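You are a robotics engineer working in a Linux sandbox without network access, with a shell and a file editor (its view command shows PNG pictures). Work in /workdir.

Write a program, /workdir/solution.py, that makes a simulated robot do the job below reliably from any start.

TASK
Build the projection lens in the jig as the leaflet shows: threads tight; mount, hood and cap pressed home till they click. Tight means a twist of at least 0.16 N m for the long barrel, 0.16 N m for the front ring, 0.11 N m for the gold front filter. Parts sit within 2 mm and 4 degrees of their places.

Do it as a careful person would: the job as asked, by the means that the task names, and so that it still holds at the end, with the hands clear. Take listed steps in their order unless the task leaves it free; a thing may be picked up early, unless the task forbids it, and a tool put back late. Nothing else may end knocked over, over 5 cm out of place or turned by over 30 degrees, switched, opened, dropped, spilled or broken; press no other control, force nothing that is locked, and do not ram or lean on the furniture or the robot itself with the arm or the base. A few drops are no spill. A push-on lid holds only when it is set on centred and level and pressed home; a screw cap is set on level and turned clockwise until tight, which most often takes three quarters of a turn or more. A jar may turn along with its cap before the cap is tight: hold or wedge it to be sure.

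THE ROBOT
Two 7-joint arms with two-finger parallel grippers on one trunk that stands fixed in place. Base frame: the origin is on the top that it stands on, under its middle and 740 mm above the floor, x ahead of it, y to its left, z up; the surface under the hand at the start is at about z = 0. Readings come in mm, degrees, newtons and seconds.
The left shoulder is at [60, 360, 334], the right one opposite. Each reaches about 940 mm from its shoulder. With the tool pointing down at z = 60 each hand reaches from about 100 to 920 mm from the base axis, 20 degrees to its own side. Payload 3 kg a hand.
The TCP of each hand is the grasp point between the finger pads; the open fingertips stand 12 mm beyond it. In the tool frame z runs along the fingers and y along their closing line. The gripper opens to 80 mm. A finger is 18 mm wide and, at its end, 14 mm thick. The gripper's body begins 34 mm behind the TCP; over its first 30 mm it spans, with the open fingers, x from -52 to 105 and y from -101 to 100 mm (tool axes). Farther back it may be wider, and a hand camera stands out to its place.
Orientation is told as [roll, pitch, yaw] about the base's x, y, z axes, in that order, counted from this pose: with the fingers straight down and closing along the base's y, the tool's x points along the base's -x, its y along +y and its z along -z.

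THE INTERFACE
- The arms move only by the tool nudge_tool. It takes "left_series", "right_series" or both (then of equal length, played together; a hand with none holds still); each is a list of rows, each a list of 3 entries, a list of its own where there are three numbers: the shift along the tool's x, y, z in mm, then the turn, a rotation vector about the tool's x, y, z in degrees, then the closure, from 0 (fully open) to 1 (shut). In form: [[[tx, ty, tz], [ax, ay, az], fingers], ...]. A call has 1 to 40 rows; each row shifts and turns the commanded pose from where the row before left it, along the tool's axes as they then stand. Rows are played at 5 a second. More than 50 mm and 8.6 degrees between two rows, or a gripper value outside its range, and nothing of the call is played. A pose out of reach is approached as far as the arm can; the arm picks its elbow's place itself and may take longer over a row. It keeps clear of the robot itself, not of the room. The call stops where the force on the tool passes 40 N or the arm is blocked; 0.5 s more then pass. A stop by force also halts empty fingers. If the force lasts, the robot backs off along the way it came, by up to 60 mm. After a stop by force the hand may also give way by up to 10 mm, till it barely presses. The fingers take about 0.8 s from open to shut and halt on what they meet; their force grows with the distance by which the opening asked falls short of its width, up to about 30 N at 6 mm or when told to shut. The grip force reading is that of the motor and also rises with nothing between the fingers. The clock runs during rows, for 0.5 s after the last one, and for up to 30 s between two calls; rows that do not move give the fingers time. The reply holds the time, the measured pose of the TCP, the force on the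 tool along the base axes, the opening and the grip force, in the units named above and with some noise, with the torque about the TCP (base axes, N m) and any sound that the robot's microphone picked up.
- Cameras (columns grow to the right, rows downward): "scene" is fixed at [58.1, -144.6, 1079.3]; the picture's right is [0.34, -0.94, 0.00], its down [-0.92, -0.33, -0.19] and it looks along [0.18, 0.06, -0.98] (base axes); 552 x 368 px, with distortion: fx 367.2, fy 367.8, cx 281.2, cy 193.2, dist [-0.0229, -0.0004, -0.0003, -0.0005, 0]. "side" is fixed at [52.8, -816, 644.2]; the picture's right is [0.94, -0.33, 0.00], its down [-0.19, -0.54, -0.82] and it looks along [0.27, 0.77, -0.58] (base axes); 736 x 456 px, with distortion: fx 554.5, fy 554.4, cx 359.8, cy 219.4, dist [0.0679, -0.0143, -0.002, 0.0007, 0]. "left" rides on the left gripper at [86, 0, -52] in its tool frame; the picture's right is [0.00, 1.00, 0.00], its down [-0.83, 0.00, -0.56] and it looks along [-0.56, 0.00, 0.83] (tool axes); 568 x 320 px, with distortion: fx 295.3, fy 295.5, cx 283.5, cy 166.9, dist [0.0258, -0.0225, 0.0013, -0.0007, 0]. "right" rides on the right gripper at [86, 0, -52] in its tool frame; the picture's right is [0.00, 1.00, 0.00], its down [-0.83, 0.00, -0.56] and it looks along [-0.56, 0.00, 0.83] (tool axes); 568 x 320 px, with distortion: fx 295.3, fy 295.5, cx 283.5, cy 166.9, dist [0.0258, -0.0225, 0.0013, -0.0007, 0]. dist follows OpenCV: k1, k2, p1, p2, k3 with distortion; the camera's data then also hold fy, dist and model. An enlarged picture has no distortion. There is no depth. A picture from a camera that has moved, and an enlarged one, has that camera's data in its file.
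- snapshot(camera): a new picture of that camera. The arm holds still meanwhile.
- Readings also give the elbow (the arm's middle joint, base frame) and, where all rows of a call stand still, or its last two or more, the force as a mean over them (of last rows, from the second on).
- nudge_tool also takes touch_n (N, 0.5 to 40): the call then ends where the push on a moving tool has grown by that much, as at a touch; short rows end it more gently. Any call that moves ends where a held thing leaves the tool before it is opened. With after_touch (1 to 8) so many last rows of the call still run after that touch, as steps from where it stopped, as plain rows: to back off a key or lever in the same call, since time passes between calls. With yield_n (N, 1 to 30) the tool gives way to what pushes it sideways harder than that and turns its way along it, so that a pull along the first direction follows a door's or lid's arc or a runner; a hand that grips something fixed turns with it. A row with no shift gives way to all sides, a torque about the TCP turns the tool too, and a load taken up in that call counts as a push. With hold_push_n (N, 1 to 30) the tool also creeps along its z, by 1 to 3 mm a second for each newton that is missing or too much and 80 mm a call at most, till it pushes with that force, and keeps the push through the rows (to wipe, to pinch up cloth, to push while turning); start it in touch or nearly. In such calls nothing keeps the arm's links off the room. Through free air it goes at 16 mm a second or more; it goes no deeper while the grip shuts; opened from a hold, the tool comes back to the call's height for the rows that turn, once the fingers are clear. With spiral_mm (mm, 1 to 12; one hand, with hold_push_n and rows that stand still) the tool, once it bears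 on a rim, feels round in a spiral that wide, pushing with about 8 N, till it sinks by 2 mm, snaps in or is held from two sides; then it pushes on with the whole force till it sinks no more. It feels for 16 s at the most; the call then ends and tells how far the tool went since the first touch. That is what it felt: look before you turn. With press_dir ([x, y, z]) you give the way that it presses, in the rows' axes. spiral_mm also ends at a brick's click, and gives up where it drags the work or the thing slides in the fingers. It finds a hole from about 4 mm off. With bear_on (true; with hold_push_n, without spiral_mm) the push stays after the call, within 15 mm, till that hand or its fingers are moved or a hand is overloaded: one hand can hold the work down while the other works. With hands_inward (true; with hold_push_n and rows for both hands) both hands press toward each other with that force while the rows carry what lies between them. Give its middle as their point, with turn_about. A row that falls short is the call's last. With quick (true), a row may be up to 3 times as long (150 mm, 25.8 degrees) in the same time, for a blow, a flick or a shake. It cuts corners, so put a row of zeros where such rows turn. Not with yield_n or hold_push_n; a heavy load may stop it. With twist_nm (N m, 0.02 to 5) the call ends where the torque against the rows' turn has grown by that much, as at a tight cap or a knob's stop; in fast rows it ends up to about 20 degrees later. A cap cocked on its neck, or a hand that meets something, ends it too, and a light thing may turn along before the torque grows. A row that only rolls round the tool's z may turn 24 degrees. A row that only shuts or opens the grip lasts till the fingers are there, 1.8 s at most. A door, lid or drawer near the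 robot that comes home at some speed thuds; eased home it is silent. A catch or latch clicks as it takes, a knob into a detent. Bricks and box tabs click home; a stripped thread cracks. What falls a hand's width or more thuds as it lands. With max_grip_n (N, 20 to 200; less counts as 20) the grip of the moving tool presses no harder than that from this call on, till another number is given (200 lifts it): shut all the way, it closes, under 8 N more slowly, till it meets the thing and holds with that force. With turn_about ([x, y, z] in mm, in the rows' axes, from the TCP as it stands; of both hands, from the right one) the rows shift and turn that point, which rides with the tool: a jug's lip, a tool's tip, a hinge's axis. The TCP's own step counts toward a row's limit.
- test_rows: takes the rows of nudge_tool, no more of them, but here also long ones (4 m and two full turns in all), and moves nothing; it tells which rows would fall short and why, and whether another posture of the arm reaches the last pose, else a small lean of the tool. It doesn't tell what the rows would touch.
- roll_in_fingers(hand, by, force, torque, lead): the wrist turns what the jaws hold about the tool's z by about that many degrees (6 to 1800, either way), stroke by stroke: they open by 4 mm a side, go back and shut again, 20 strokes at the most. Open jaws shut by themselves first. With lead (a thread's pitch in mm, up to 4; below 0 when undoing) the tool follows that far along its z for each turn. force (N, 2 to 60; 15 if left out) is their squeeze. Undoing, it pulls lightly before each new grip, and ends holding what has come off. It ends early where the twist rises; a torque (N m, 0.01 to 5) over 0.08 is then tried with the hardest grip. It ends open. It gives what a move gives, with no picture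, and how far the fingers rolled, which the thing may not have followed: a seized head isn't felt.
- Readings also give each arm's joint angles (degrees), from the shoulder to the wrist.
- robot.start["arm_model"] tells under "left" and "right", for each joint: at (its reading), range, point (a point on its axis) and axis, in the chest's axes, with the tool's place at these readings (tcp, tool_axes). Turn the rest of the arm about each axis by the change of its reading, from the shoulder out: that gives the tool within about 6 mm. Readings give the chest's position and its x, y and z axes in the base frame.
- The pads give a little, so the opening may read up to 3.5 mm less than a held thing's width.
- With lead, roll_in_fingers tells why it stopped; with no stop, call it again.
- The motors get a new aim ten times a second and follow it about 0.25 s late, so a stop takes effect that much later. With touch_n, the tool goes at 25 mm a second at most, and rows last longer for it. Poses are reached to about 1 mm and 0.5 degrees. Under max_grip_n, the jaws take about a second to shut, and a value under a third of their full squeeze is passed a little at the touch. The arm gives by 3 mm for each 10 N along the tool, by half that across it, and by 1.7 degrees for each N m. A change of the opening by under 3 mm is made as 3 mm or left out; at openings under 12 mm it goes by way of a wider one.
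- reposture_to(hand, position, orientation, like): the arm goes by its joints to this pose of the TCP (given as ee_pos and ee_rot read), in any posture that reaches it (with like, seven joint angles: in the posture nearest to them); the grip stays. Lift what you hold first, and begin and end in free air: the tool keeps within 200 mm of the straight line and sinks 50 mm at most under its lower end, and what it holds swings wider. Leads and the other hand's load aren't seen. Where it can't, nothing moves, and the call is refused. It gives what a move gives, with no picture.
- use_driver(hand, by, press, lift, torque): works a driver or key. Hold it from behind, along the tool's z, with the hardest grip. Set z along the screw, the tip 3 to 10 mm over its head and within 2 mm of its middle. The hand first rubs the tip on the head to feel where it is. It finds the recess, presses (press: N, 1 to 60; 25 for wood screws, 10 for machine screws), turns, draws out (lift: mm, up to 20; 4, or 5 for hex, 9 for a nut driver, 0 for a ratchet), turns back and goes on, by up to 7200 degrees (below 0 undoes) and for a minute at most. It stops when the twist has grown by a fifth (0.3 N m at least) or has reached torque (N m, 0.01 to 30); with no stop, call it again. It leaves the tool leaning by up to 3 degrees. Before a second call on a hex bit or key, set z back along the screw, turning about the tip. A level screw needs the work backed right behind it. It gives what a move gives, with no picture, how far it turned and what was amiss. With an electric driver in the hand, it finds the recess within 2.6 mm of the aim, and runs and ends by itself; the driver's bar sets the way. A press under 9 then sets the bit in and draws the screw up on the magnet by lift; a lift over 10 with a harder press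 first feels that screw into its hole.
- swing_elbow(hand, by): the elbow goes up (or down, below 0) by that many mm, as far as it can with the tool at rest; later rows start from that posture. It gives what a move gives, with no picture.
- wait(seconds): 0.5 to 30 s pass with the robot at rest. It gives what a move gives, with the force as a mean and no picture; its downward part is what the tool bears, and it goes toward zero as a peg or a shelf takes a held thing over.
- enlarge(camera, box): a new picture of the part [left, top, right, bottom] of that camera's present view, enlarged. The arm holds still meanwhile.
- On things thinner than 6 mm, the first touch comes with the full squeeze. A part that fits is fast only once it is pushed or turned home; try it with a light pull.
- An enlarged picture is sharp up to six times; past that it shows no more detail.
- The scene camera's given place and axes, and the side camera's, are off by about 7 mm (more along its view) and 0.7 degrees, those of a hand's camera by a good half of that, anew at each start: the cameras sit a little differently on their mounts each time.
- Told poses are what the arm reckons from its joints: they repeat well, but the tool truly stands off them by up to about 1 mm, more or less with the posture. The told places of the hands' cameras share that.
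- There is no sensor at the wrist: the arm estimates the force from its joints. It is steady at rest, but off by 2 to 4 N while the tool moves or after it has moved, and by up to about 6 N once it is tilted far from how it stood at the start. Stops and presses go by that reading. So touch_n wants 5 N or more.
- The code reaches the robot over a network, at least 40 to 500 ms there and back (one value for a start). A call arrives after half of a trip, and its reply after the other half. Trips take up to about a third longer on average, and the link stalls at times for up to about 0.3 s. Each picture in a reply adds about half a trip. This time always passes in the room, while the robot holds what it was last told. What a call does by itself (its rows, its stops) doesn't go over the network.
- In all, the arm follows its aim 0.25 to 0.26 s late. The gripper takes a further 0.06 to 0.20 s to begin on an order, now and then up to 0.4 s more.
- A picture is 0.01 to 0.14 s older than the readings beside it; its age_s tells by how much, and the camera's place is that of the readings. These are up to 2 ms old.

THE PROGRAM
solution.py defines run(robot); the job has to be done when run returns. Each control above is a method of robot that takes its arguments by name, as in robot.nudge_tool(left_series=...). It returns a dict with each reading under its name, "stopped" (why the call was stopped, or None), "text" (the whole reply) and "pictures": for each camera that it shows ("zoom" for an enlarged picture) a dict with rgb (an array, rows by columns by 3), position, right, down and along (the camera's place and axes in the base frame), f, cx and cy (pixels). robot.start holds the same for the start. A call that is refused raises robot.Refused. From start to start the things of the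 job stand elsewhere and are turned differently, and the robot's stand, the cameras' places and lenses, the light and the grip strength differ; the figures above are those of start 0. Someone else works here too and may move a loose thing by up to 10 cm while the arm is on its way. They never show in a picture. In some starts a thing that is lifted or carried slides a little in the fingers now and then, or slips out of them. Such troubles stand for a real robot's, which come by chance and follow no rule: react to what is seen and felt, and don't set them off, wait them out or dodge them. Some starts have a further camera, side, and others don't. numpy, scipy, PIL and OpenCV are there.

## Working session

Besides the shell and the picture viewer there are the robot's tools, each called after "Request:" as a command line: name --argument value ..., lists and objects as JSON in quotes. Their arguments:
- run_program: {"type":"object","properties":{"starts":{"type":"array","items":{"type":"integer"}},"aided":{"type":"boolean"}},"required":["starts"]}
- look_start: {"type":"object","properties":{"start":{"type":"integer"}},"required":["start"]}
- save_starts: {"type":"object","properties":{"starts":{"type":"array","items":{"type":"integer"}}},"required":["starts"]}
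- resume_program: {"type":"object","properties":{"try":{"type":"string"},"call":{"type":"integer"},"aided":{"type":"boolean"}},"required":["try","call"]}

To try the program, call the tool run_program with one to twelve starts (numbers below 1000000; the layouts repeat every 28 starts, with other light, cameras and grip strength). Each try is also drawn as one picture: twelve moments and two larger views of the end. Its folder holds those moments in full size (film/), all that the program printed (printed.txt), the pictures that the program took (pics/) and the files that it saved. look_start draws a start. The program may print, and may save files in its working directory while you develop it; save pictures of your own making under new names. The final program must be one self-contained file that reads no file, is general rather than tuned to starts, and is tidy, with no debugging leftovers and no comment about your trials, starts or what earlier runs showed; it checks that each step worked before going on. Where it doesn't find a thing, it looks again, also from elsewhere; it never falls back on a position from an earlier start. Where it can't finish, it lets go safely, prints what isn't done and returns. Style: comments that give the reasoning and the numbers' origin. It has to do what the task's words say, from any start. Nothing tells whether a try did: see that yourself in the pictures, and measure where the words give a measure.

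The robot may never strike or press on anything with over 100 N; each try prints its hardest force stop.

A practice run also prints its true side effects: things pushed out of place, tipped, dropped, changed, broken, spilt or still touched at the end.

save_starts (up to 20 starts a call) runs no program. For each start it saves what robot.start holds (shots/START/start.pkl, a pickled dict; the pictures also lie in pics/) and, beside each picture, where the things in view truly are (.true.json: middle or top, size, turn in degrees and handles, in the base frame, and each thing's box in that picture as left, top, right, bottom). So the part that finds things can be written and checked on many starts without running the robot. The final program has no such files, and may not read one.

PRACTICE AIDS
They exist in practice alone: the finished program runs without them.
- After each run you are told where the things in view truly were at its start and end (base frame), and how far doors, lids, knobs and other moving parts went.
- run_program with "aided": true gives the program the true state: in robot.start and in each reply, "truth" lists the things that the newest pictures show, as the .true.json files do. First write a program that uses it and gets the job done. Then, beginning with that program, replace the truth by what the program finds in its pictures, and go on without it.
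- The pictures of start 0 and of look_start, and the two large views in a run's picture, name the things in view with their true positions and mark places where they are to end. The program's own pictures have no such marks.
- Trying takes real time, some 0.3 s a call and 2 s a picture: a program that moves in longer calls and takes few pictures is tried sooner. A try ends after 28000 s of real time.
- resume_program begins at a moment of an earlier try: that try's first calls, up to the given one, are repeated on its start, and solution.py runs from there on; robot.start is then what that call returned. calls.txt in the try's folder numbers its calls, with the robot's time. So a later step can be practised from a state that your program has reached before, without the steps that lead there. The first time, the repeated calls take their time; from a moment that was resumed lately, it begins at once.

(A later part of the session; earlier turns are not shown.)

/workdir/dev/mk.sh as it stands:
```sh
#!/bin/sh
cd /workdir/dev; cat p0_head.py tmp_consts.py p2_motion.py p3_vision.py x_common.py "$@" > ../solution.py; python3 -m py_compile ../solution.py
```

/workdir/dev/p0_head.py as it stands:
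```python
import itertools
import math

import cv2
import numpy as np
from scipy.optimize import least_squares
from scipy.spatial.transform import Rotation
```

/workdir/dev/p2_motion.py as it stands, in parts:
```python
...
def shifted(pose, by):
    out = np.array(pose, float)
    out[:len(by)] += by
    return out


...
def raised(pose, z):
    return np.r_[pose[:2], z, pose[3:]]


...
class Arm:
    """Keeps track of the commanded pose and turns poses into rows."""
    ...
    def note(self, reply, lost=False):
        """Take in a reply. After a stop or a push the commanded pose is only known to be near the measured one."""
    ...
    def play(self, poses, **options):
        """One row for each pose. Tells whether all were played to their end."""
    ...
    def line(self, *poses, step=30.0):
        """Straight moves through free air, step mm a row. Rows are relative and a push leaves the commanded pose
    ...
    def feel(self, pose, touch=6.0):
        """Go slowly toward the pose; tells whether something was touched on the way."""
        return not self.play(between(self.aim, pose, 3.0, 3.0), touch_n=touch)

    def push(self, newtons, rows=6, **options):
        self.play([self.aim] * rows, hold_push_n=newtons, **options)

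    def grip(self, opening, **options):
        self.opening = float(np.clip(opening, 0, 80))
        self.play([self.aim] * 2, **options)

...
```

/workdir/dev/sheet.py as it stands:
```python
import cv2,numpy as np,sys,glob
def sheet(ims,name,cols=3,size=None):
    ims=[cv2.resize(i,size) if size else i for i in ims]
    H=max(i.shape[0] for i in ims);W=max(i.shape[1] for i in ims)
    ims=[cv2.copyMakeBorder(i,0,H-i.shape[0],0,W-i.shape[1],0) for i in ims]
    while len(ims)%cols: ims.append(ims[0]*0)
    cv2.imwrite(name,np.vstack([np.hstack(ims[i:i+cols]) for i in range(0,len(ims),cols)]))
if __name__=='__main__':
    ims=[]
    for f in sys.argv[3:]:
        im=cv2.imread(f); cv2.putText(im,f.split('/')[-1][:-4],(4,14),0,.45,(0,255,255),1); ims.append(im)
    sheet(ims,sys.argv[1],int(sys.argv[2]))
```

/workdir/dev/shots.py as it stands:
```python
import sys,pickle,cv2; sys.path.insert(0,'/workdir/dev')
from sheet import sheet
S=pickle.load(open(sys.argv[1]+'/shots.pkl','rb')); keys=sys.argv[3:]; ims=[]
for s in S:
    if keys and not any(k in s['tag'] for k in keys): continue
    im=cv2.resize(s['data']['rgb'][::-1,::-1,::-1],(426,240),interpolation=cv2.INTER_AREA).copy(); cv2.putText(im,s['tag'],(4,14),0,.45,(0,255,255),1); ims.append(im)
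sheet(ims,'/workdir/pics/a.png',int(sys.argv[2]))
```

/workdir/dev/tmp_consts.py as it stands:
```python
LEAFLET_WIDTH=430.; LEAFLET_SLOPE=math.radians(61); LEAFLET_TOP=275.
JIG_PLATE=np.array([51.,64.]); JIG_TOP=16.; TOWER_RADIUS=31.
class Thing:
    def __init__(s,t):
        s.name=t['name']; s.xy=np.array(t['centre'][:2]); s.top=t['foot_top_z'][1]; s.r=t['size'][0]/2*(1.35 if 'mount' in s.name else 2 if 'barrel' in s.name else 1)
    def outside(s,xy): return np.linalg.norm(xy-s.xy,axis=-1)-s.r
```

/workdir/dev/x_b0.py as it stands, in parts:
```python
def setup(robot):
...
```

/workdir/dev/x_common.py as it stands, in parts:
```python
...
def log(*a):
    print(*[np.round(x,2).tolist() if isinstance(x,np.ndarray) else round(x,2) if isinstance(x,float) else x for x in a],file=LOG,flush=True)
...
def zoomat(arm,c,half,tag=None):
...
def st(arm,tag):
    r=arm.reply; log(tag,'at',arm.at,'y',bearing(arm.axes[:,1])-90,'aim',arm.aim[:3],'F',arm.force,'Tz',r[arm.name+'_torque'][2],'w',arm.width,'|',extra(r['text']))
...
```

```bash
cd /workdir && D=$(ls -d runs/* | tail -1); cut -c1-460 $D/log.txt | grep -v '^left_\|^right_\|^chest'; tail -1 $D/calls.txt
```

```text
start at [389.3, -119.3, 101.2] y -239.4 aim [389.3, -119.3, 101.2] F [-0.7, 1.6, 0.7] Tz 0.1 w 47.0 | 4.48 times; it has an f, cx and cy of its own
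open at [389.3, -119.3, 101.2] y -239.4 aim [389.3, -119.3, 101.2] F [-0.4, 1.5, 0.4] Tz 0.07 w 56.0 | 
     [('square l', 20.0, 0.0, 0), ('long bar', 68.0, -60.0, 0)]
roll at [389.6, -119.6, 100.8] y 0.9 aim [389.6, -119.6, 100.8] F [0.2, 0.7, -1.0] Tz 0.21 w 71.0 | fingers rolled: 120.0 / strokes: 2
     [('square l', 20.0, 0.0, 0), ('long bar', 68.0, -180.0, 0)]
time_s: 288.7
fingers rolled: 120.0
strokes: 2
['stopped', 'text', 'time_s', 'left_ee_pos', 'left_ee_rot', 'left_ft_force', 'left_mean force', 'left_torque', 'left_grip_width', 'left_grasp_force', 'left_joint angles', 'left_elbow', 'right_ee_pos', 'right_ee_rot', 'right_ft_force', 'right_mean force', 'right_torque', 'right_grip_width', 'right_grasp_force', 'right_joint angles', 'right_elbow', 'chest position', 'chest axes', 'fingers rolled', 'strokes', 'truth', 'pictures']
roll at [389.3, -119.6, 99.9] y 0.8 aim [389.3, -119.6, 99.9] F [0.3, 1.5, -0.2] Tz 0.04 w 71.5 | fingers rolled: 120.0 / strokes: 2
     [('square l', 20.0, 0.0, 0), ('long bar', 67.0, 60.0, 0)]
roll at [389.9, -119.7, 99.4] y 0.5 aim [389.9, -119.7, 99.4] F [0.2, 2.6, 0.8] Tz -0.16 w 70.7 | fingers rolled: 120.0 / strokes: 2
     [('square l', 20.0, 0.0, 0), ('long bar', 67.0, -60.0, 0)]
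roll at [389.5, -119.2, 99.0] y 0.5 aim [389.5, -119.2, 99.0] F [0.0, 3.2, 0.1] Tz -0.15 w 47.0 | heard: pop / fingers rolled: 120.0 / strokes: 2 / stopped: it has come off its thread and is still held
     [('square l', 20.0, -1.0, 0), ('long bar', 66.0, 180.0, 0)]
roll at [389.3, -119.4, 98.5] y 0.4 aim [389.3, -119.4, 98.5] F [1.0, 2.2, 0.4] Tz -0.08 w 71.5 | heard: snap / fingers rolled: 120.0 / strokes: 2
     [('square l', 20.0, -1.0, 0), ('long bar', 66.0, 59.0, 0)]
roll at [389.4, -119.6, 98.3] y -59.7 aim [389.4, -119.6, 98.3] F [0.2, -0.2, 1.6] Tz -0.14 w 46.6 | heard: pop / fingers rolled: 60.0 / strokes: 1 / stopped: it has come off its thread and is still held
     [('square l', 20.0, -1.0, 0), ('long bar', 66.0, -1.0, 0)]
roll at [389.9, -119.5, 98.1] y -59.8 aim [389.9, -119.5, 98.1] F [0.6, 4.9, 0.0] Tz 0.08 w 46.7 | fingers rolled: 120.0 / strokes: 2 / stopped: it has come off its thread and is still held
     [('square l', 20.0, -1.0, 0), ('long bar', 66.0, -121.0, 0)]
roll at [389.7, -119.7, 97.7] y -59.8 aim [389.7, -119.7, 97.7] F [0.1, -0.3, 0.8] Tz -0.07 w 71.0 | heard: snap / fingers rolled: 120.0 / strokes: 2
     [('square l', 20.0, -1.0, 0), ('long bar', 65.0, 119.0, 0)]
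230 389.5 s enlarge
```

```bash
cd /workdir && cat > dev/x_g.py <<'E'
def tr(arm,*names):
    p=zoomat(arm,[*J,25],36,'t'); return [(t['name'][:8],t['centre'][2],t['yaw'],t['tilt']) for t in p.truth if any(n in t['name'] for n in names)]
def run(robot):
    setup(robot); a.opening=70; st(a,'start')
    a.line(np.r_[J,110,100,0]); a.line(np.r_[J,100,100,0]); a.line(np.r_[J,92,100,0])
    for i in range(8):
        r=a.note(robot.roll_in_fingers(hand='right',by=240,force=10,torque=.2,lead=1.),lost=True); st(a,'roll'); log('    ',tr(L,'barrel','mount'))
        if r['stopped']: break
E
dev/mk.sh x_b0.py x_g.py
```

```text
(no output)
```

Request:
resume_program --try "023_start33" --call 230 --aided true

```text
start 33: the program ran to its end; ended at 423 s after 5 calls; force stops 0; side effects: none; picture: runs/024_start33/film.png
truly, at the start (base frame, mm): gold lens cell middle [229.0, -87.0, 8.0], turned -90.0 degrees; spacer ring middle [562.0, 160.0, 7.0], turned 148.0 degrees; red lens cell middle [430.0, 59.0, 8.0], turned 163.0 degrees; aperture stop middle [375.0, -4.0, 7.0], turned 90.0 degrees; green lens cell middle [523.0, 35.0, 8.0], turned 75.0 degrees; spacer ring middle [349.0, 310.0, 7.0], turned -61.0 degrees; blue lens cell middle [191.0, -150.0, 8.0], turned -160.0 degrees; aperture ring middle [520.0, -321.0, 8.0], turned 0.0 degrees; orange trim ring middle [269.0, -203.0, 6.0], turned -150.0 degrees; ribbed focus ring middle [503.0, -149.0, 22.0], turned -88.0 degrees; square lens mount middle [314.0, 176.0, 10.0], turned -9.0 degrees; long barrel middle [550.0, -536.0, 25.0], turned -131.0 degrees; front ring middle [451.0, -503.0, 10.0], turned -92.0 degrees; gold front filter middle [285.0, -371.0, 7.0], turned -166.0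 degrees; lens hood middle [432.0, -339.0, 14.0], turned 39.0 degrees; white lens cap middle [328.0, -467.0, 8.0], turned -133.0 degrees
truly, at the end (base frame, mm): blue lens cell middle [390.0, -120.0, 99.0], turned -170.0 degrees; aperture ring middle [520.0, -321.0, 8.0], turned 0.0 degrees; orange trim ring middle [269.0, -203.0, 6.0], turned -150.0 degrees; ribbed focus ring middle [503.0, -149.0, 22.0], turned -88.0 degrees; square lens mount middle [390.0, -120.0, 20.0], turned 1.0 degrees; long barrel middle [390.0, -120.0, 65.0], turned -55.0 degrees; front ring middle [451.0, -503.0, 10.0], turned -92.0 degrees; gold front filter middle [285.0, -371.0, 7.0], turned -166.0 degrees; lens hood middle [432.0, -339.0, 14.0], turned 39.0 degrees; white lens cap middle [328.0, -467.0, 8.0], turned -133.0 degrees; lens leaflet middle [667.0, -108.0, 133.0], turned -90.0 degrees
```

```bash
cd /workdir && D=$(ls -d runs/* | tail -1); cut -c1-460 $D/log.txt | grep -v '^left_\|^right_\|^chest'; tail -1 $D/calls.txt
```

```text
start at [389.7, -119.7, 97.8] y -59.8 aim [389.7, -119.7, 97.8] F [0.1, -0.2, 0.8] Tz -0.09 w 71.0 | 4.50 times; it has an f, cx and cy of its own
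roll at [389.6, -119.8, 91.3] y -251.7 aim [389.6, -119.8, 91.3] F [-1.1, 2.5, 0.6] Tz 0.07 w 70.7 | heard: pop / fingers rolled: 163.0 / strokes: 4 / stopped: the twist at the wrist rose to the torque asked for
     [('square l', 20.0, 1.0, 0), ('long bar', 65.0, -55.0, 0)]
235 422.6 s enlarge
```

```bash
cd /workdir && cat > dev/x_g.py <<'E'
def heard(): return [l for l in a.reply['text'].split('\n') if 'heard' in l]
def s2(tag): log(tag,a.at-np.r_[J,0],'F',a.force,'T',a.reply['right_torque'],heard())
def resnap():
    for f in (3,6,9,12,16,20,25):
        a.push(f,5)
        if heard(): s2('snap at %d'%f); break
    a.push(2,6)
def run(robot):
    setup(robot); a.opening=70
    def regrip():
        a.grip(62); a.line(np.r_[J,104,90,0]); a.line(np.r_[J,100,90,0]); a.line(np.r_[J,96,90,0]); a.grip(0); a.play([a.aim]*3); s2('gripped')
    regrip(); resnap()
    for name,d in (('x',[1,0,0]),('-x',[-1,0,0]),('y',[0,1,0]),('up',[0,0,1])):
        regrip(); g=a.aim.copy(); popped=False
        for k in range(1,8):
            a.play([shifted(g,np.array(d)*k*1.1)]*3); s2('  %s %d'%(name,k))
            if heard(): popped=True; break
        regrip()
        if popped: resnap()
E
dev/mk.sh x_b0.py x_g.py
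```

```text
(no output)
```

Request:
resume_program --try "024_start33" --call 235 --aided true

```text
start 33: the program ran to its end; ended at 539 s after 90 calls; force stops 0; side effects: pl barrel is still touched; picture: runs/025_start33/film.png
truly, at the start (base frame, mm): gold lens cell middle [229.0, -87.0, 8.0], turned -90.0 degrees; spacer ring middle [562.0, 160.0, 7.0], turned 148.0 degrees; red lens cell middle [430.0, 59.0, 8.0], turned 163.0 degrees; aperture stop middle [375.0, -4.0, 7.0], turned 90.0 degrees; green lens cell middle [523.0, 35.0, 8.0], turned 75.0 degrees; spacer ring middle [349.0, 310.0, 7.0], turned -61.0 degrees; blue lens cell middle [191.0, -150.0, 8.0], turned -160.0 degrees; aperture ring middle [520.0, -321.0, 8.0], turned 0.0 degrees; orange trim ring middle [269.0, -203.0, 6.0], turned -150.0 degrees; ribbed focus ring middle [503.0, -149.0, 22.0], turned -88.0 degrees; square lens mount middle [314.0, 176.0, 10.0], turned -9.0 degrees; long barrel middle [550.0, -536.0, 25.0], turned -131.0 degrees; front ring middle [451.0, -503.0, 10.0], turned -92.0 degrees; gold front filter middle [285.0, -371.0, 7.0], turned -166.0 degrees; lens hood middle [432.0, -339.0, 14.0], turned 39.0 degrees; white lens cap middle [328.0, -467.0, 8.0], turned -133.0 degrees
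truly, at the end (base frame, mm): blue lens cell middle [389.0, -121.0, 99.0], turned -167.0 degrees; aperture ring middle [520.0, -321.0, 8.0], turned 0.0 degrees; orange trim ring middle [269.0, -203.0, 6.0], turned -150.0 degrees; ribbed focus ring middle [503.0, -149.0, 22.0], turned -88.0 degrees; square lens mount middle [390.0, -120.0, 20.0], turned 0.0 degrees; long barrel middle [390.0, -120.0, 65.0], turned -56.0 degrees; front ring middle [451.0, -503.0, 10.0], turned -92.0 degrees; gold front filter middle [285.0, -371.0, 7.0], turned -166.0 degrees; lens hood middle [432.0, -339.0, 14.0], turned 39.0 degrees; white lens cap middle [328.0, -467.0, 8.0], turned -133.0 degrees; lens leaflet middle [667.0, -108.0, 133.0], turned -90.0 degrees
```

```bash
cd /workdir && D=$(ls -d runs/* | tail -1); cut -c1-460 $D/log.txt | grep -v '^left_\|^right_\|^chest'; tail -1 $D/calls.txt
```

```text
gripped [0.3, 0.1, 96.2] F [5.0, 2.0, 1.7] T [-0.19, 0.14, 0.03] []
gripped [0.0, -0.1, 96.3] F [3.3, 1.0, 0.5] T [0.11, -0.01, -0.17] []
  x 1 [0.5, 0.0, 96.1] F [0.7, 1.9, 0.8] T [-0.01, 0.06, -0.2] []
  x 2 [0.6, 0.0, 96.0] F [-1.9, 3.9, 2.3] T [-0.01, 0.21, -0.24] []
  x 3 [1.9, -0.2, 96.1] F [-4.0, 4.4, 2.7] T [-0.02, 0.22, -0.01] []
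  x 4 [2.2, -0.1, 96.1] F [-5.9, 5.0, 4.1] T [-0.02, 0.2, 0.06] []
  x 5 [2.6, 0.0, 96.2] F [-6.9, 3.7, 5.1] T [0.04, 0.31, -0.04] []
  x 6 [3.1, 0.1, 96.4] F [-10.0, 1.5, 5.4] T [-0.07, 0.6, 0.0] []
  x 7 [3.6, 0.4, 96.8] F [-11.0, 0.9, 10.7] T [-0.17, 0.93, -0.04] []
gripped [0.3, -0.4, 96.2] F [1.4, 1.4, 2.0] T [0.05, 0.33, -0.04] []
gripped [0.1, 0.1, 95.7] F [1.5, 2.8, 1.8] T [-0.21, 0.25, 0.05] []
  -x 1 [-0.3, 0.0, 95.7] F [4.6, 1.9, -0.2] T [-0.05, 0.19, -0.02] []
  -x 2 [-1.0, -0.4, 96.2] F [5.2, 2.3, 0.2] T [-0.12, -0.23, 0.08] []
  -x 3 [-1.4, 0.0, 96.4] F [6.8, -0.2, 1.3] T [-0.08, -0.53, 0.08] []
  -x 4 [-2.3, 0.2, 96.4] F [7.6, 1.1, 0.4] T [-0.27, -0.94, 0.0] []
  -x 5 [-2.5, 0.2, 96.4] F [8.4, 0.9, 0.3] T [-0.3, -0.96, 0.02] []
  -x 6 [-3.6, 0.0, 97.1] F [11.7, 0.8, -0.5] T [-0.15, -1.13, -0.02] []
  -x 7 [-4.2, 0.1, 97.5] F [12.0, -0.2, -0.4] T [-0.17, -1.1, -0.01] []
gripped [0.3, 0.3, 95.7] F [-0.6, 2.9, 1.2] T [-0.09, -0.1, -0.02] []
gripped [0.0, -0.1, 96.3] F [1.5, 1.6, 0.8] T [-0.06, 0.21, -0.09] []
  y 1 [0.0, 0.8, 96.1] F [1.5, 0.4, -0.2] T [-0.13, 0.13, -0.1] []
  y 2 [-0.1, 1.0, 96.1] F [1.7, -0.9, -0.1] T [-0.14, 0.07, -0.11] []
  y 3 [0.2, 1.7, 96.4] F [3.6, -2.0, 1.9] T [-0.14, 0.13, -0.22] []
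  y 4 [-0.1, 2.6, 96.5] F [3.0, -2.9, 0.6] T [-0.14, 0.04, -0.23] []
  y 5 [0.1, 4.0, 96.5] F [4.6, -2.6, -0.7] T [-0.32, 0.06, -0.25] []
  y 6 [0.4, 5.1, 96.3] F [3.7, -2.9, 0.6] T [-0.36, -0.07, -0.23] []
  y 7 [0.3, 5.7, 96.5] F [4.4, -3.2, -0.8] T [-0.3, -0.08, -0.24] []
gripped [0.4, -0.2, 96.5] F [-0.3, 2.9, 2.2] T [-0.2, -0.09, -0.1] []
gripped [0.2, -0.4, 96.2] F [-0.1, 1.6, -0.3] T [-0.12, 0.05, -0.05] []
  up 1 [0.2, -0.5, 96.4] F [0.5, 1.6, -3.3] T [-0.16, 0.06, -0.05] []
  up 2 [0.0, -0.6, 97.2] F [0.7, 1.1, -3.8] T [0.0, 0.04, -0.03] []
  up 3 [0.1, -0.5, 98.2] F [-0.8, 2.0, -2.7] T [-0.06, -0.1, -0.06] []
  up 4 [0.2, -0.5, 99.1] F [-1.0, 2.2, -2.4] T [-0.08, -0.14, -0.04] []
  up 5 [-0.1, -0.9, 100.4] F [-0.8, 3.3, -3.4] T [-0.19, -0.08, 0.12] []
  up 6 [-0.3, -0.8, 101.1] F [0.6, 2.7, -4.2] T [-0.02, 0.0, 0.17] []
  up 7 [0.2, -0.3, 102.3] F [-1.0, 2.6, -4.5] T [-0.12, -0.15, 0.15] []
gripped [0.8, -0.3, 96.0] F [0.9, 3.6, -0.4] T [-0.2, 0.01, -0.11] []
325 539.1 s nudge_tool
```

```bash
cd /workdir && cat > dev/x_g.py <<'E'
def heard(): return [l for l in a.reply['text'].split('\n') if 'heard' in l]
def s2(tag): log(tag,a.at-np.r_[J,0],'F',a.force,'T',a.reply['right_torque'])
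_note=Arm.note
def note(self,reply,lost=False):
    h=[l for l in reply['text'].split('\n') if 'heard' in l]
    if h: log('      ***',h)
    return _note(self,reply,lost)
Arm.note=note
def tr(arm,tag):
    p=zoomat(arm,[*J,20],30,tag); log('     ',[(t['name'][:8],t['centre'],t['foot_top_z'],t['yaw'],t['tilt']) for t in p.truth if any(n in t['name'] for n in ('mount','barrel'))])
def run(robot):
    setup(robot); a.opening=70; tr(L,'start')
    def regrip():
        a.grip(62); a.line(np.r_[J,104,90,0]); a.line(np.r_[J,100,90,0]); a.line(np.r_[J,96,90,0]); a.grip(0); a.play([a.aim]*3); s2('gripped')
    regrip(); tr(L,'gripped')
    for f in (5,10,20,30): a.push(f,6); s2('push %d'%f)
    tr(L,'pushed'); a.push(3,6); regrip()
    g=a.aim.copy()
    for k in range(1,6): a.play([shifted(g,[0,0,k*1.1])]*3); s2('up')
    tr(L,'up')
    for f in (5,10,15,20,30): a.push(f,6); s2('push %d'%f)
    tr(L,'pushed'); a.push(3,6); regrip()
E
dev/mk.sh x_b0.py x_g.py
```

```text
(no output)
```

Request:
resume_program --try "024_start33" --call 235 --aided true

```text
start 33: the program ran to its end; ended at 474 s after 39 calls; force stops 0; side effects: pl barrel is still touched; picture: runs/026_start33/film.png
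truly, at the start (base frame, mm): gold lens cell middle [229.0, -87.0, 8.0], turned -90.0 degrees; spacer ring middle [562.0, 160.0, 7.0], turned 148.0 degrees; red lens cell middle [430.0, 59.0, 8.0], turned 163.0 degrees; aperture stop middle [375.0, -4.0, 7.0], turned 90.0 degrees; green lens cell middle [523.0, 35.0, 8.0], turned 75.0 degrees; spacer ring middle [349.0, 310.0, 7.0], turned -61.0 degrees; blue lens cell middle [191.0, -150.0, 8.0], turned -160.0 degrees; aperture ring middle [520.0, -321.0, 8.0], turned 0.0 degrees; orange trim ring middle [269.0, -203.0, 6.0], turned -150.0 degrees; ribbed focus ring middle [503.0, -149.0, 22.0], turned -88.0 degrees; square lens mount middle [314.0, 176.0, 10.0], turned -9.0 degrees; long barrel middle [550.0, -536.0, 25.0], turned -131.0 degrees; front ring middle [451.0, -503.0, 10.0], turned -92.0 degrees; gold front filter middle [285.0, -371.0, 7.0], turned -166.0 degrees; lens hood middle [432.0, -339.0, 14.0], turned 39.0 degrees; white lens cap middle [328.0, -467.0, 8.0], turned -133.0 degrees
truly, at the end (base frame, mm): blue lens cell middle [389.0, -121.0, 99.0], turned -170.0 degrees; aperture ring middle [520.0, -321.0, 8.0], turned 0.0 degrees; orange trim ring middle [269.0, -203.0, 6.0], turned -150.0 degrees; ribbed focus ring middle [503.0, -149.0, 22.0], turned -88.0 degrees; square lens mount middle [390.0, -120.0, 20.0], turned 0.0 degrees; long barrel middle [390.0, -120.0, 65.0], turned -56.0 degrees; front ring middle [451.0, -503.0, 10.0], turned -92.0 degrees; gold front filter middle [285.0, -371.0, 7.0], turned -166.0 degrees; lens hood middle [432.0, -339.0, 14.0], turned 39.0 degrees; white lens cap middle [328.0, -467.0, 8.0], turned -133.0 degrees; lens leaflet middle [667.0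, -108.0, 133.0], turned -90.0 degrees
```

```bash
cd /workdir && D=$(ls -d runs/* | tail -1); cut -c1-460 $D/log.txt | grep -v '^left_\|^right_\|^chest'; tail -1 $D/calls.txt; python3 dev/shots.py $D 3
```

```text
      [('square l', [390.0, -120.0, 20.0], [10.0, 30.0], 1.0, 0), ('long bar', [390.0, -120.0, 65.0], [17.0, 112.0], -55.0, 0)]
gripped [0.6, 0.3, 96.5] F [2.4, 0.5, 0.6] T [-0.03, 0.41, -0.08]
      [('square l', [390.0, -120.0, 20.0], [10.0, 30.0], 0.0, 0), ('long bar', [390.0, -120.0, 65.0], [17.0, 112.0], -56.0, 0)]
push 5 [0.7, 0.4, 96.4] F [1.3, 1.0, 4.8] T [-0.08, 0.46, -0.05]
push 10 [0.7, 0.4, 96.4] F [2.0, 0.1, 10.7] T [-0.07, 0.48, -0.01]
push 20 [0.7, 0.5, 96.4] F [-0.9, -1.9, 19.7] T [-0.09, 0.52, -0.01]
push 30 [0.9, 1.4, 93.6] F [-4.9, -0.2, 28.9] T [-0.06, 0.23, 0.07]
      [('square l', [390.0, -120.0, 20.0], [10.0, 30.0], 0.0, 0), ('long bar', [390.0, -120.0, 65.0], [17.0, 112.0], -56.0, 0)]
gripped [0.7, 0.4, 96.1] F [0.3, 2.2, 0.5] T [0.0, -0.07, -0.02]
up [0.6, 0.3, 96.1] F [0.3, 1.5, -2.3] T [-0.01, -0.09, -0.01]
up [0.9, 0.7, 97.2] F [0.0, 2.9, -1.4] T [-0.09, 0.0, -0.04]
up [0.8, 0.5, 98.3] F [-0.2, 2.9, -2.5] T [-0.13, 0.02, -0.16]
up [0.7, 0.4, 99.1] F [0.2, 2.5, -3.3] T [-0.03, 0.04, -0.07]
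up [0.7, 0.4, 99.9] F [-0.3, 1.7, -3.8] T [0.02, -0.01, -0.04]
      [('square l', [390.0, -120.0, 24.0], [14.0, 34.0], 0.0, 0), ('long bar', [390.0, -121.0, 69.0], [21.0, 116.0], -56.0, 0)]
push 5 [1.1, 0.7, 97.2] F [-1.8, 1.4, 10.0] T [-0.2, 0.14, -0.13]
push 10 [1.2, 0.8, 97.1] F [-1.8, 0.4, 12.9] T [-0.2, 0.01, 0.01]
push 15 [1.2, 1.1, 95.9] F [-2.0, 1.4, 15.2] T [-0.13, 0.08, -0.06]
push 20 [1.3, 1.1, 95.9] F [-2.8, 0.8, 18.9] T [-0.16, 0.13, -0.06]
push 30 [1.4, 1.2, 95.8] F [-5.8, -1.7, 30.7] T [-0.15, 0.27, -0.09]
      [('square l', [390.0, -120.0, 20.0], [10.0, 30.0], 0.0, 0), ('long bar', [390.0, -120.0, 65.0], [17.0, 112.0], -56.0, 0)]
gripped [0.6, 0.8, 95.8] F [1.4, 2.7, 1.0] T [-0.08, 0.13, 0.16]
274 473.4 s nudge_tool
```

```bash
cd /workdir && python3 - <<'E'
s=open('dev/x_g.py').read()
s=s[:s.index('def run')]+'''def run(robot):
    setup(robot); a.opening=0
    def pull(n=4,d=1.3):
        g=a.aim.copy()
        for k in range(1,n+1):
            a.play([shifted(g,[0,0,k*d])]*3)
        s2('pulled'); tr(L,'up')
    pull()
    a.line(np.r_[J,108,90,0]); tr(L,'lifted'); a.line(np.r_[J,102,90,0]); a.feel(np.r_[J,92,90,0]); s2('felt')
    for f in (5,10,15,20,25): a.push(f,6); s2('push %d'%f)
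    a.push(3,6); pull()
'''
open('dev/x_g.py','w').write(s)
E
dev/mk.sh x_b0.py x_g.py
```

```text
(no output)
```

Request:
resume_program --try "026_start33" --call 274 --aided true

```text
start 33: the program ran to its end; ended at 499 s after 20 calls; force stops 0; side effects: pl barrel is still touched; picture: runs/027_start33/film.png
truly, at the start (base frame, mm): gold lens cell middle [229.0, -87.0, 8.0], turned -90.0 degrees; spacer ring middle [562.0, 160.0, 7.0], turned 148.0 degrees; red lens cell middle [430.0, 59.0, 8.0], turned 163.0 degrees; aperture stop middle [375.0, -4.0, 7.0], turned 90.0 degrees; green lens cell middle [523.0, 35.0, 8.0], turned 75.0 degrees; spacer ring middle [349.0, 310.0, 7.0], turned -61.0 degrees; blue lens cell middle [191.0, -150.0, 8.0], turned -160.0 degrees; aperture ring middle [520.0, -321.0, 8.0], turned 0.0 degrees; orange trim ring middle [269.0, -203.0, 6.0], turned -150.0 degrees; ribbed focus ring middle [503.0, -149.0, 22.0], turned -88.0 degrees; square lens mount middle [314.0, 176.0, 10.0], turned -9.0 degrees; long barrel middle [550.0, -536.0, 25.0], turned -131.0 degrees; front ring middle [451.0, -503.0, 10.0], turned -92.0 degrees; gold front filter middle [285.0, -371.0, 7.0], turned -166.0 degrees; lens hood middle [432.0, -339.0, 14.0], turned 39.0 degrees; white lens cap middle [328.0, -467.0, 8.0], turned -133.0 degrees
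truly, at the end (base frame, mm): blue lens cell middle [389.0, -122.0, 104.0], turned -171.0 degrees; aperture ring middle [520.0, -321.0, 8.0], turned 0.0 degrees; orange trim ring middle [269.0, -203.0, 6.0], turned -150.0 degrees; ribbed focus ring middle [503.0, -149.0, 22.0], turned -88.0 degrees; square lens mount middle [390.0, -121.0, 25.0], turned 0.0 degrees; long barrel middle [390.0, -121.0, 69.0], turned -57.0 degrees; front ring middle [451.0, -503.0, 10.0], turned -92.0 degrees; gold front filter middle [285.0, -371.0, 7.0], turned -166.0 degrees; lens hood middle [432.0, -339.0, 14.0], turned 39.0 degrees; white lens cap middle [328.0, -467.0, 8.0], turned -133.0 degrees; lens leaflet middle [667.0, -108.0, 133.0], turned -90.0 degrees
```

```bash
cd /workdir && D=$(ls -d runs/* | tail -1); cut -c1-460 $D/log.txt | grep -v '^left_\|^right_\|^chest'; tail -1 $D/calls.txt; python3 dev/shots.py $D 3
```

```text
pulled [0.1, 0.3, 99.3] F [-0.4, 2.2, -3.4] T [-0.12, 0.07, 0.03]
      [('square l', [390.0, -120.0, 24.0], [13.0, 34.0], 0.0, 1), ('long bar', [389.0, -120.0, 68.0], [21.0, 116.0], -56.0, 1)]
      [('square l', [389.0, -121.0, 31.0], [21.0, 42.0], 0.0, 1), ('long bar', [388.0, -121.0, 76.0], [28.0, 124.0], -56.0, 1)]
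felt [0.9, -0.1, 97.2] F [0.3, 1.9, -2.7] T [-0.07, 0.11, 0.07]
push 5 [0.9, 0.2, 97.1] F [0.1, 3.4, 2.2] T [-0.06, 0.15, 0.09]
push 10 [1.1, 0.4, 96.9] F [0.1, 1.1, 7.9] T [-0.13, 0.07, 0.06]
push 15 [1.2, 0.2, 96.8] F [-2.5, 2.8, 9.9] T [-0.15, -0.03, 0.0]
      *** ['heard: snap']
push 20 [1.3, 0.8, 95.5] F [-1.0, 3.5, 16.6] T [-0.12, 0.15, -0.13]
push 25 [1.4, 0.9, 95.5] F [-2.8, 2.1, 23.0] T [-0.15, 0.21, -0.13]
      *** ['heard: pop']
pulled [0.8, -0.2, 100.1] F [0.6, 0.8, -4.1] T [0.12, 0.25, 0.0]
      [('square l', [390.0, -121.0, 25.0], [15.0, 35.0], 0.0, 0), ('long bar', [390.0, -121.0, 69.0], [22.0, 117.0], -57.0, 0)]
294 499.1 s enlarge
```

```bash
cd /workdir && python3 - <<'E'
s=open('dev/x_g.py').read()
s=s[:s.index('def run')]+'''def run(robot):
    setup(robot); a.opening=0
    def regrip(z=96):
        a.grip(62); a.line(np.r_[J,z+8,90,0]); a.line(np.r_[J,z+4,90,0]); a.line(np.r_[J+[.4,0],z,90,0]); a.grip(0)
    def reseat():
        regrip(); a.line(np.r_[J,108,90,0]); a.line(np.r_[J,103,90,0]); a.feel(np.r_[J+[.4,0],92,90,0])
        a.push(22,8); s2('reseated'); a.push(3,6); regrip(); s2('regripped')
    a.feel(np.r_[J,92,90,0]); a.push(22,8); a.push(3,6)
    for name,d,f in (('x',[1,0,0,0],0),('x',[1,0,0,0],15),('y',[0,1,0,0],0),('twist',[0,0,0,-1.],0),('up',[0,0,1,0],0)):
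        reseat()
        if f: a.push(f,6)
        g=a.aim.copy(); log('==',name,f)
        for k in range(1,8):
            a.play([shifted(g,np.array(d)*k*1.1)]*3); s2('  %d'%k)
            if heard(): break
        a.play([g]*2)
        if f: a.push(3,6)
'''
open('dev/x_g.py','w').write(s)
E
dev/mk.sh x_b0.py x_g.py
```

```text
(no output)
```

Request:
resume_program --try "027_start33" --call 294

```text
start 33: the program ran to its end; ended at 655 s after 120 calls; force stops 0; side effects: pl barrel is still touched; picture: runs/028_start33/film.png
truly, at the start (base frame, mm): gold lens cell middle [229.0, -87.0, 8.0], turned -90.0 degrees; spacer ring middle [562.0, 160.0, 7.0], turned 148.0 degrees; red lens cell middle [430.0, 59.0, 8.0], turned 163.0 degrees; aperture stop middle [375.0, -4.0, 7.0], turned 90.0 degrees; green lens cell middle [523.0, 35.0, 8.0], turned 75.0 degrees; spacer ring middle [349.0, 310.0, 7.0], turned -61.0 degrees; blue lens cell middle [191.0, -150.0, 8.0], turned -160.0 degrees; aperture ring middle [520.0, -321.0, 8.0], turned 0.0 degrees; orange trim ring middle [269.0, -203.0, 6.0], turned -150.0 degrees; ribbed focus ring middle [503.0, -149.0, 22.0], turned -88.0 degrees; square lens mount middle [314.0, 176.0, 10.0], turned -9.0 degrees; long barrel middle [550.0, -536.0, 25.0], turned -131.0 degrees; front ring middle [451.0, -503.0, 10.0], turned -92.0 degrees; gold front filter middle [285.0, -371.0, 7.0], turned -166.0 degrees; lens hood middle [432.0, -339.0, 14.0], turned 39.0 degrees; white lens cap middle [328.0, -467.0, 8.0], turned -133.0 degrees
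truly, at the end (base frame, mm): blue lens cell middle [389.0, -120.0, 100.0], turned -170.0 degrees; aperture ring middle [520.0, -321.0, 8.0], turned 0.0 degrees; orange trim ring middle [269.0, -203.0, 6.0], turned -150.0 degrees; ribbed focus ring middle [503.0, -149.0, 22.0], turned -88.0 degrees; square lens mount middle [390.0, -120.0, 21.0], turned 0.0 degrees; long barrel middle [389.0, -120.0, 66.0], turned -55.0 degrees; front ring middle [451.0, -503.0, 10.0], turned -92.0 degrees; gold front filter middle [285.0, -371.0, 7.0], turned -166.0 degrees; lens hood middle [432.0, -339.0, 14.0], turned 39.0 degrees; white lens cap middle [328.0, -467.0, 8.0], turned -133.0 degrees; lens leaflet middle [667.0, -108.0, 133.0], turned -90.0 degrees
```

```bash
cd /workdir && D=$(ls -d runs/* | tail -1); cut -c1-460 $D/log.txt | grep -v '^left_\|^right_\|^chest'; tail -1 $D/calls.txt
```

```text
      *** ['heard: snap']
      *** ['heard: pop']
      *** ['heard: snap']
reseated [1.0, 0.6, 95.6] F [-0.6, -1.0, 19.2] T [-0.21, 0.34, 0.08]
      *** ['heard: pop']
regripped [1.0, -0.4, 96.1] F [0.7, 1.9, -0.6] T [0.02, -0.04, -0.03]
== x 0
  1 [1.3, -0.4, 96.1] F [-2.0, 1.8, 0.5] T [0.03, -0.1, 0.01]
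  2 [1.7, -0.3, 96.1] F [-3.1, 1.3, 1.5] T [-0.05, -0.07, 0.01]
  3 [2.2, -0.1, 96.2] F [-6.0, 0.5, 3.7] T [-0.06, 0.1, 0.0]
  4 [2.4, -0.2, 96.2] F [-7.7, 2.4, 3.8] T [0.08, 0.1, -0.11]
  5 [2.9, -0.2, 96.3] F [-9.4, 4.3, 5.6] T [-0.2, 0.36, -0.22]
  6 [3.9, 0.1, 96.7] F [-11.4, 2.4, 7.1] T [0.01, 0.77, -0.07]
  7 [4.4, 0.2, 96.7] F [-11.9, 1.3, 9.1] T [0.09, 0.9, 0.08]
reseated [1.1, 0.3, 94.5] F [-2.6, 0.0, 18.0] T [-0.15, 0.21, 0.07]
regripped [0.8, 0.2, 96.1] F [1.3, 1.2, 0.8] T [-0.02, 0.19, 0.13]
== x 15
  1 [1.5, 1.0, 95.9] F [-6.0, -1.1, 17.5] T [-0.16, 0.24, -0.04]
  2 [1.6, 1.0, 95.9] F [-8.2, 0.9, 18.1] T [-0.18, 0.27, -0.07]
  3 [1.9, 1.0, 96.0] F [-10.3, -0.3, 19.3] T [-0.12, 0.41, -0.12]
  4 [2.3, 0.9, 96.1] F [-11.8, -0.5, 20.6] T [-0.18, 0.51, -0.22]
  5 [3.0, 0.8, 96.4] F [-14.2, -1.4, 22.7] T [-0.11, 0.52, -0.13]
  6 [5.1, 1.0, 96.1] F [-8.9, -1.0, 19.8] T [0.02, 0.54, -0.1]
  7 [5.6, 1.0, 96.1] F [-11.8, -1.2, 20.9] T [-0.07, 0.59, -0.08]
reseated [1.2, 0.6, 94.9] F [-2.3, -2.9, 17.7] T [-0.01, 0.26, -0.02]
regripped [0.6, 0.2, 96.0] F [0.4, 2.5, 1.7] T [-0.11, -0.07, 0.01]
== y 0
  1 [0.5, 0.7, 96.1] F [1.3, -0.2, 1.1] T [-0.1, -0.03, 0.1]
  2 [0.3, 1.0, 96.1] F [1.2, -2.1, -0.5] T [-0.18, -0.12, 0.01]
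  3 [0.6, 1.8, 96.2] F [-0.1, -2.5, 1.5] T [-0.26, -0.05, 0.06]
  4 [0.7, 3.4, 97.0] F [0.5, -3.3, 3.6] T [-0.37, -0.23, 0.06]
  5 [0.7, 3.9, 97.0] F [0.1, -2.7, 4.7] T [-0.42, -0.23, 0.1]
  6 [0.8, 5.5, 97.1] F [0.4, -3.3, 4.1] T [-0.18, 0.04, 0.06]
  7 [0.9, 6.0, 97.2] F [-0.4, -4.1, 3.6] T [-0.15, -0.03, 0.07]
      *** ['heard: snap']
reseated [1.2, 0.6, 94.4] F [-2.2, -2.7, 18.7] T [-0.09, 0.19, 0.18]
      *** ['heard: pop']
regripped [0.8, 0.2, 96.4] F [0.8, 1.3, 0.1] T [0.07, 0.23, -0.13]
== twist 0
  1 [1.0, 0.1, 96.4] F [3.9, 0.1, 0.1] T [0.15, 0.36, 0.1]
  2 [0.7, 0.3, 96.6] F [3.4, 0.1, -0.9] T [0.18, 0.05, 0.28]
  3 [1.2, 0.3, 96.5] F [1.6, 0.6, 2.3] T [-0.11, 0.15, 0.26]
  4 [0.9, 0.3, 96.5] F [3.7, 0.9, -0.1] T [-0.1, 0.13, 0.68]
  5 [0.9, 0.7, 96.5] F [0.5, -0.1, 4.5] T [0.09, 0.17, 0.69]
  6 [1.1, 0.9, 96.5] F [1.6, 0.2, 5.6] T [0.05, 0.18, 0.8]
  7 [0.9, 1.0, 96.5] F [3.8, 0.1, 1.7] T [0.09, 0.17, 0.84]
reseated [1.2, 0.3, 95.4] F [-2.3, -2.6, 18.6] T [0.01, 0.23, -0.07]
regripped [0.7, 0.2, 96.0] F [0.2, 2.5, -0.3] T [-0.01, 0.12, 0.04]
== up 0
  1 [0.6, 0.1, 96.1] F [0.3, 2.2, -3.1] T [0.06, 0.11, 0.03]
  2 [0.7, 0.1, 97.2] F [1.3, 1.7, -3.2] T [-0.04, 0.25, -0.08]
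  3 [0.7, 0.1, 98.0] F [1.8, 1.6, -4.0] T [0.02, 0.25, -0.13]
  4 [0.6, 0.0, 99.1] F [0.3, 2.9, -2.6] T [-0.06, 0.11, -0.05]
  5 [0.5, -0.2, 99.8] F [1.2, 2.0, -3.3] T [-0.03, 0.3, 0.03]
  6 [0.4, -0.2, 101.2] F [0.5, 3.5, -2.4] T [-0.2, 0.17, -0.05]
  7 [0.1, -0.3, 102.7] F [0.6, 1.8, -2.8] T [-0.17, 0.18, 0.01]
414 654.8 s nudge_tool
```

```bash
cd /workdir && python3 - <<'E'
s=open('dev/x_g.py').read()
s=s[:s.index('def run')]+'''def run(robot):
    setup(robot); a.opening=0
    def reseat():
        for i in range(4):
            a.line(raised(a.aim,106)); a.line(np.r_[J,108,90,0]); a.line(np.r_[J,103,90,0]); a.feel(np.r_[J,92,90,0]); s=heard(); s2(' felt')
            if not s: a.push(22,8); s=heard()
            s2('reseated')
            if s: return
    for name,d,f in (('x',[-1,0,0,0],15),('y',[0,1,0,0],15),('twist',[0,0,0,-1.],15),('x',[-1,0,0,0],3),('up',[0,0,1,0],3)):
        a.push(f,6); s2('push')
        g=a.aim.copy(); log('==',name,f)
        for k in range(1,7):
            a.play([shifted(g,np.array(d)*k*1.1)]*3); s2('  %d'%k)
            if heard(): break
        a.play([g]*2); reseat()
'''
open('dev/x_g.py','w').write(s)
E
dev/mk.sh x_b0.py x_g.py
```

```text
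(no output)
```

Request:
resume_program --try "027_start33" --call 287

```text
start 33: the program ran to its end; ended at 586 s after 72 calls; force stops 0; side effects: pl barrel is still touched; picture: runs/029_start33/film.png
truly, at the start (base frame, mm): gold lens cell middle [229.0, -87.0, 8.0], turned -90.0 degrees; spacer ring middle [562.0, 160.0, 7.0], turned 148.0 degrees; red lens cell middle [430.0, 59.0, 8.0], turned 163.0 degrees; aperture stop middle [375.0, -4.0, 7.0], turned 90.0 degrees; green lens cell middle [523.0, 35.0, 8.0], turned 75.0 degrees; spacer ring middle [349.0, 310.0, 7.0], turned -61.0 degrees; blue lens cell middle [191.0, -150.0, 8.0], turned -160.0 degrees; aperture ring middle [520.0, -321.0, 8.0], turned 0.0 degrees; orange trim ring middle [269.0, -203.0, 6.0], turned -150.0 degrees; ribbed focus ring middle [503.0, -149.0, 22.0], turned -88.0 degrees; square lens mount middle [314.0, 176.0, 10.0], turned -9.0 degrees; long barrel middle [550.0, -536.0, 25.0], turned -131.0 degrees; front ring middle [451.0, -503.0, 10.0], turned -92.0 degrees; gold front filter middle [285.0, -371.0, 7.0], turned -166.0 degrees; lens hood middle [432.0, -339.0, 14.0], turned 39.0 degrees; white lens cap middle [328.0, -467.0, 8.0], turned -133.0 degrees
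truly, at the end (base frame, mm): blue lens cell middle [390.0, -120.0, 99.0], turned -170.0 degrees; aperture ring middle [520.0, -321.0, 8.0], turned 0.0 degrees; orange trim ring middle [269.0, -203.0, 6.0], turned -150.0 degrees; ribbed focus ring middle [503.0, -149.0, 22.0], turned -88.0 degrees; square lens mount middle [390.0, -120.0, 20.0], turned 0.0 degrees; long barrel middle [390.0, -120.0, 65.0], turned -56.0 degrees; front ring middle [451.0, -503.0, 10.0], turned -92.0 degrees; gold front filter middle [285.0, -371.0, 7.0], turned -166.0 degrees; lens hood middle [432.0, -339.0, 14.0], turned 39.0 degrees; white lens cap middle [328.0, -467.0, 8.0], turned -133.0 degrees; lens leaflet middle [667.0, -108.0, 133.0], turned -90.0 degrees
```

```bash
cd /workdir && D=$(ls -d runs/* | tail -1); cut -c1-460 $D/log.txt | grep -v '^left_\|^right_\|^chest'; tail -1 $D/calls.txt
```

```text
      *** ['heard: snap']
      *** ['heard: snap']
push [1.3, 0.6, 95.5] F [0.5, 4.6, 10.4] T [-0.08, 0.07, -0.12]
== x 15
  1 [1.2, 0.6, 95.5] F [2.5, 4.7, 12.1] T [-0.1, 0.05, -0.11]
      *** ['heard: pop']
  2 [0.7, 0.7, 95.5] F [4.3, 4.4, 10.9] T [-0.08, 0.07, -0.17]
 felt [0.5, 0.3, 98.5] F [0.7, 1.3, -3.3] T [0.03, 0.07, 0.09]
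      *** ['heard: snap']
reseated [1.2, 0.9, 95.3] F [-4.5, 1.5, 18.4] T [0.09, 0.02, 0.08]
push [1.1, 0.8, 95.3] F [-0.6, 3.4, 10.3] T [0.12, 0.15, 0.04]
== y 15
  1 [1.3, 1.0, 95.3] F [-3.2, 0.4, 11.4] T [0.07, 0.09, 0.09]
      *** ['heard: pop']
  2 [1.3, 1.3, 95.2] F [-3.0, -1.6, 11.1] T [0.01, 0.05, 0.08]
 felt [0.5, 0.1, 96.9] F [0.7, 1.9, -2.8] T [0.02, -0.15, -0.04]
reseated [1.2, 0.8, 95.2] F [-2.1, 1.8, 18.5] T [0.07, 0.18, -0.07]
 felt [0.7, 0.0, 96.7] F [1.1, 0.8, -0.3] T [0.11, 0.09, 0.02]
      *** ['heard: snap']
reseated [1.1, 0.8, 95.2] F [-3.9, 1.7, 17.9] T [-0.19, 0.12, -0.09]
push [1.0, 0.7, 95.3] F [-2.1, 3.2, 11.6] T [-0.14, 0.06, -0.08]
== twist 15
      *** ['heard: pop']
  1 [0.9, 0.7, 95.2] F [-1.3, 4.7, 8.7] T [-0.31, 0.3, 0.14]
 felt [0.7, 0.6, 96.5] F [3.1, 1.0, -2.8] T [0.11, 0.03, -0.11]
reseated [1.2, 1.1, 95.0] F [-3.1, 1.7, 16.4] T [-0.16, 0.34, -0.03]
 felt [0.6, 0.6, 96.6] F [0.1, 2.4, -0.9] T [-0.08, 0.04, 0.21]
reseated [1.1, 0.9, 95.0] F [-2.9, 1.3, 18.5] T [-0.16, 0.25, -0.05]
 felt [0.7, 0.6, 96.4] F [1.5, -0.5, -2.5] T [0.29, 0.11, -0.21]
reseated [1.3, 1.0, 95.2] F [-4.0, 2.0, 16.5] T [-0.33, 0.07, -0.07]
 felt [0.5, 0.5, 96.6] F [0.9, 2.5, -2.7] T [-0.08, 0.02, -0.02]
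reseated [1.3, 1.1, 95.1] F [-3.2, 2.1, 18.7] T [-0.22, 0.19, 0.09]
push [0.9, 0.5, 96.6] F [0.9, 2.5, -4.6] T [-0.17, 0.05, -0.04]
== x 3
  1 [0.4, 0.4, 96.5] F [3.9, 2.4, -1.5] T [0.08, 0.06, 0.06]
  2 [-0.1, 0.1, 96.5] F [6.2, 2.7, -1.8] T [0.09, -0.14, 0.02]
  3 [-0.5, 0.0, 96.7] F [7.5, 3.5, -3.4] T [0.06, -0.33, -0.03]
  4 [-1.2, -0.2, 96.8] F [10.0, 3.5, -4.2] T [0.07, -0.42, -0.03]
  5 [-2.6, 0.0, 97.4] F [12.1, 3.5, -4.0] T [-0.22, -0.72, -0.07]
  6 [-3.0, 0.0, 97.6] F [13.2, 2.5, -2.3] T [-0.14, -0.93, -0.04]
 felt [0.2, 0.7, 96.8] F [1.2, 0.9, -1.9] T [0.08, 0.05, 0.13]
      *** ['heard: snap']
reseated [1.2, 1.0, 94.8] F [-2.8, 0.4, 17.5] T [-0.25, 0.16, -0.02]
      *** ['heard: pop']
push [0.4, 0.4, 95.1] F [2.8, 2.1, -2.5] T [0.15, 0.04, 0.0]
== up 3
  1 [0.5, 0.5, 96.0] F [1.8, 2.9, -2.0] T [-0.15, 0.11, -0.12]
  2 [0.6, 0.5, 97.0] F [1.7, 2.8, -3.3] T [-0.04, 0.12, -0.08]
  3 [0.7, 0.6, 97.8] F [1.5, 3.4, -3.2] T [-0.11, 0.09, 0.07]
  4 [0.4, 0.5, 98.5] F [1.1, 3.2, -4.2] T [-0.21, 0.17, -0.03]
  5 [0.3, 0.5, 99.8] F [0.3, 1.6, -4.5] T [0.04, 0.02, -0.01]
  6 [0.4, 0.3, 100.8] F [0.3, 1.9, -4.7] T [0.0, 0.13, -0.05]
 felt [-0.1, 0.5, 96.2] F [0.9, 2.3, -2.1] T [0.01, -0.1, -0.01]
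      *** ['heard: snap']
reseated [1.0, 1.0, 94.4] F [-0.9, 0.8, 18.6] T [-0.12, 0.11, 0.08]
359 586.3 s nudge_tool
```

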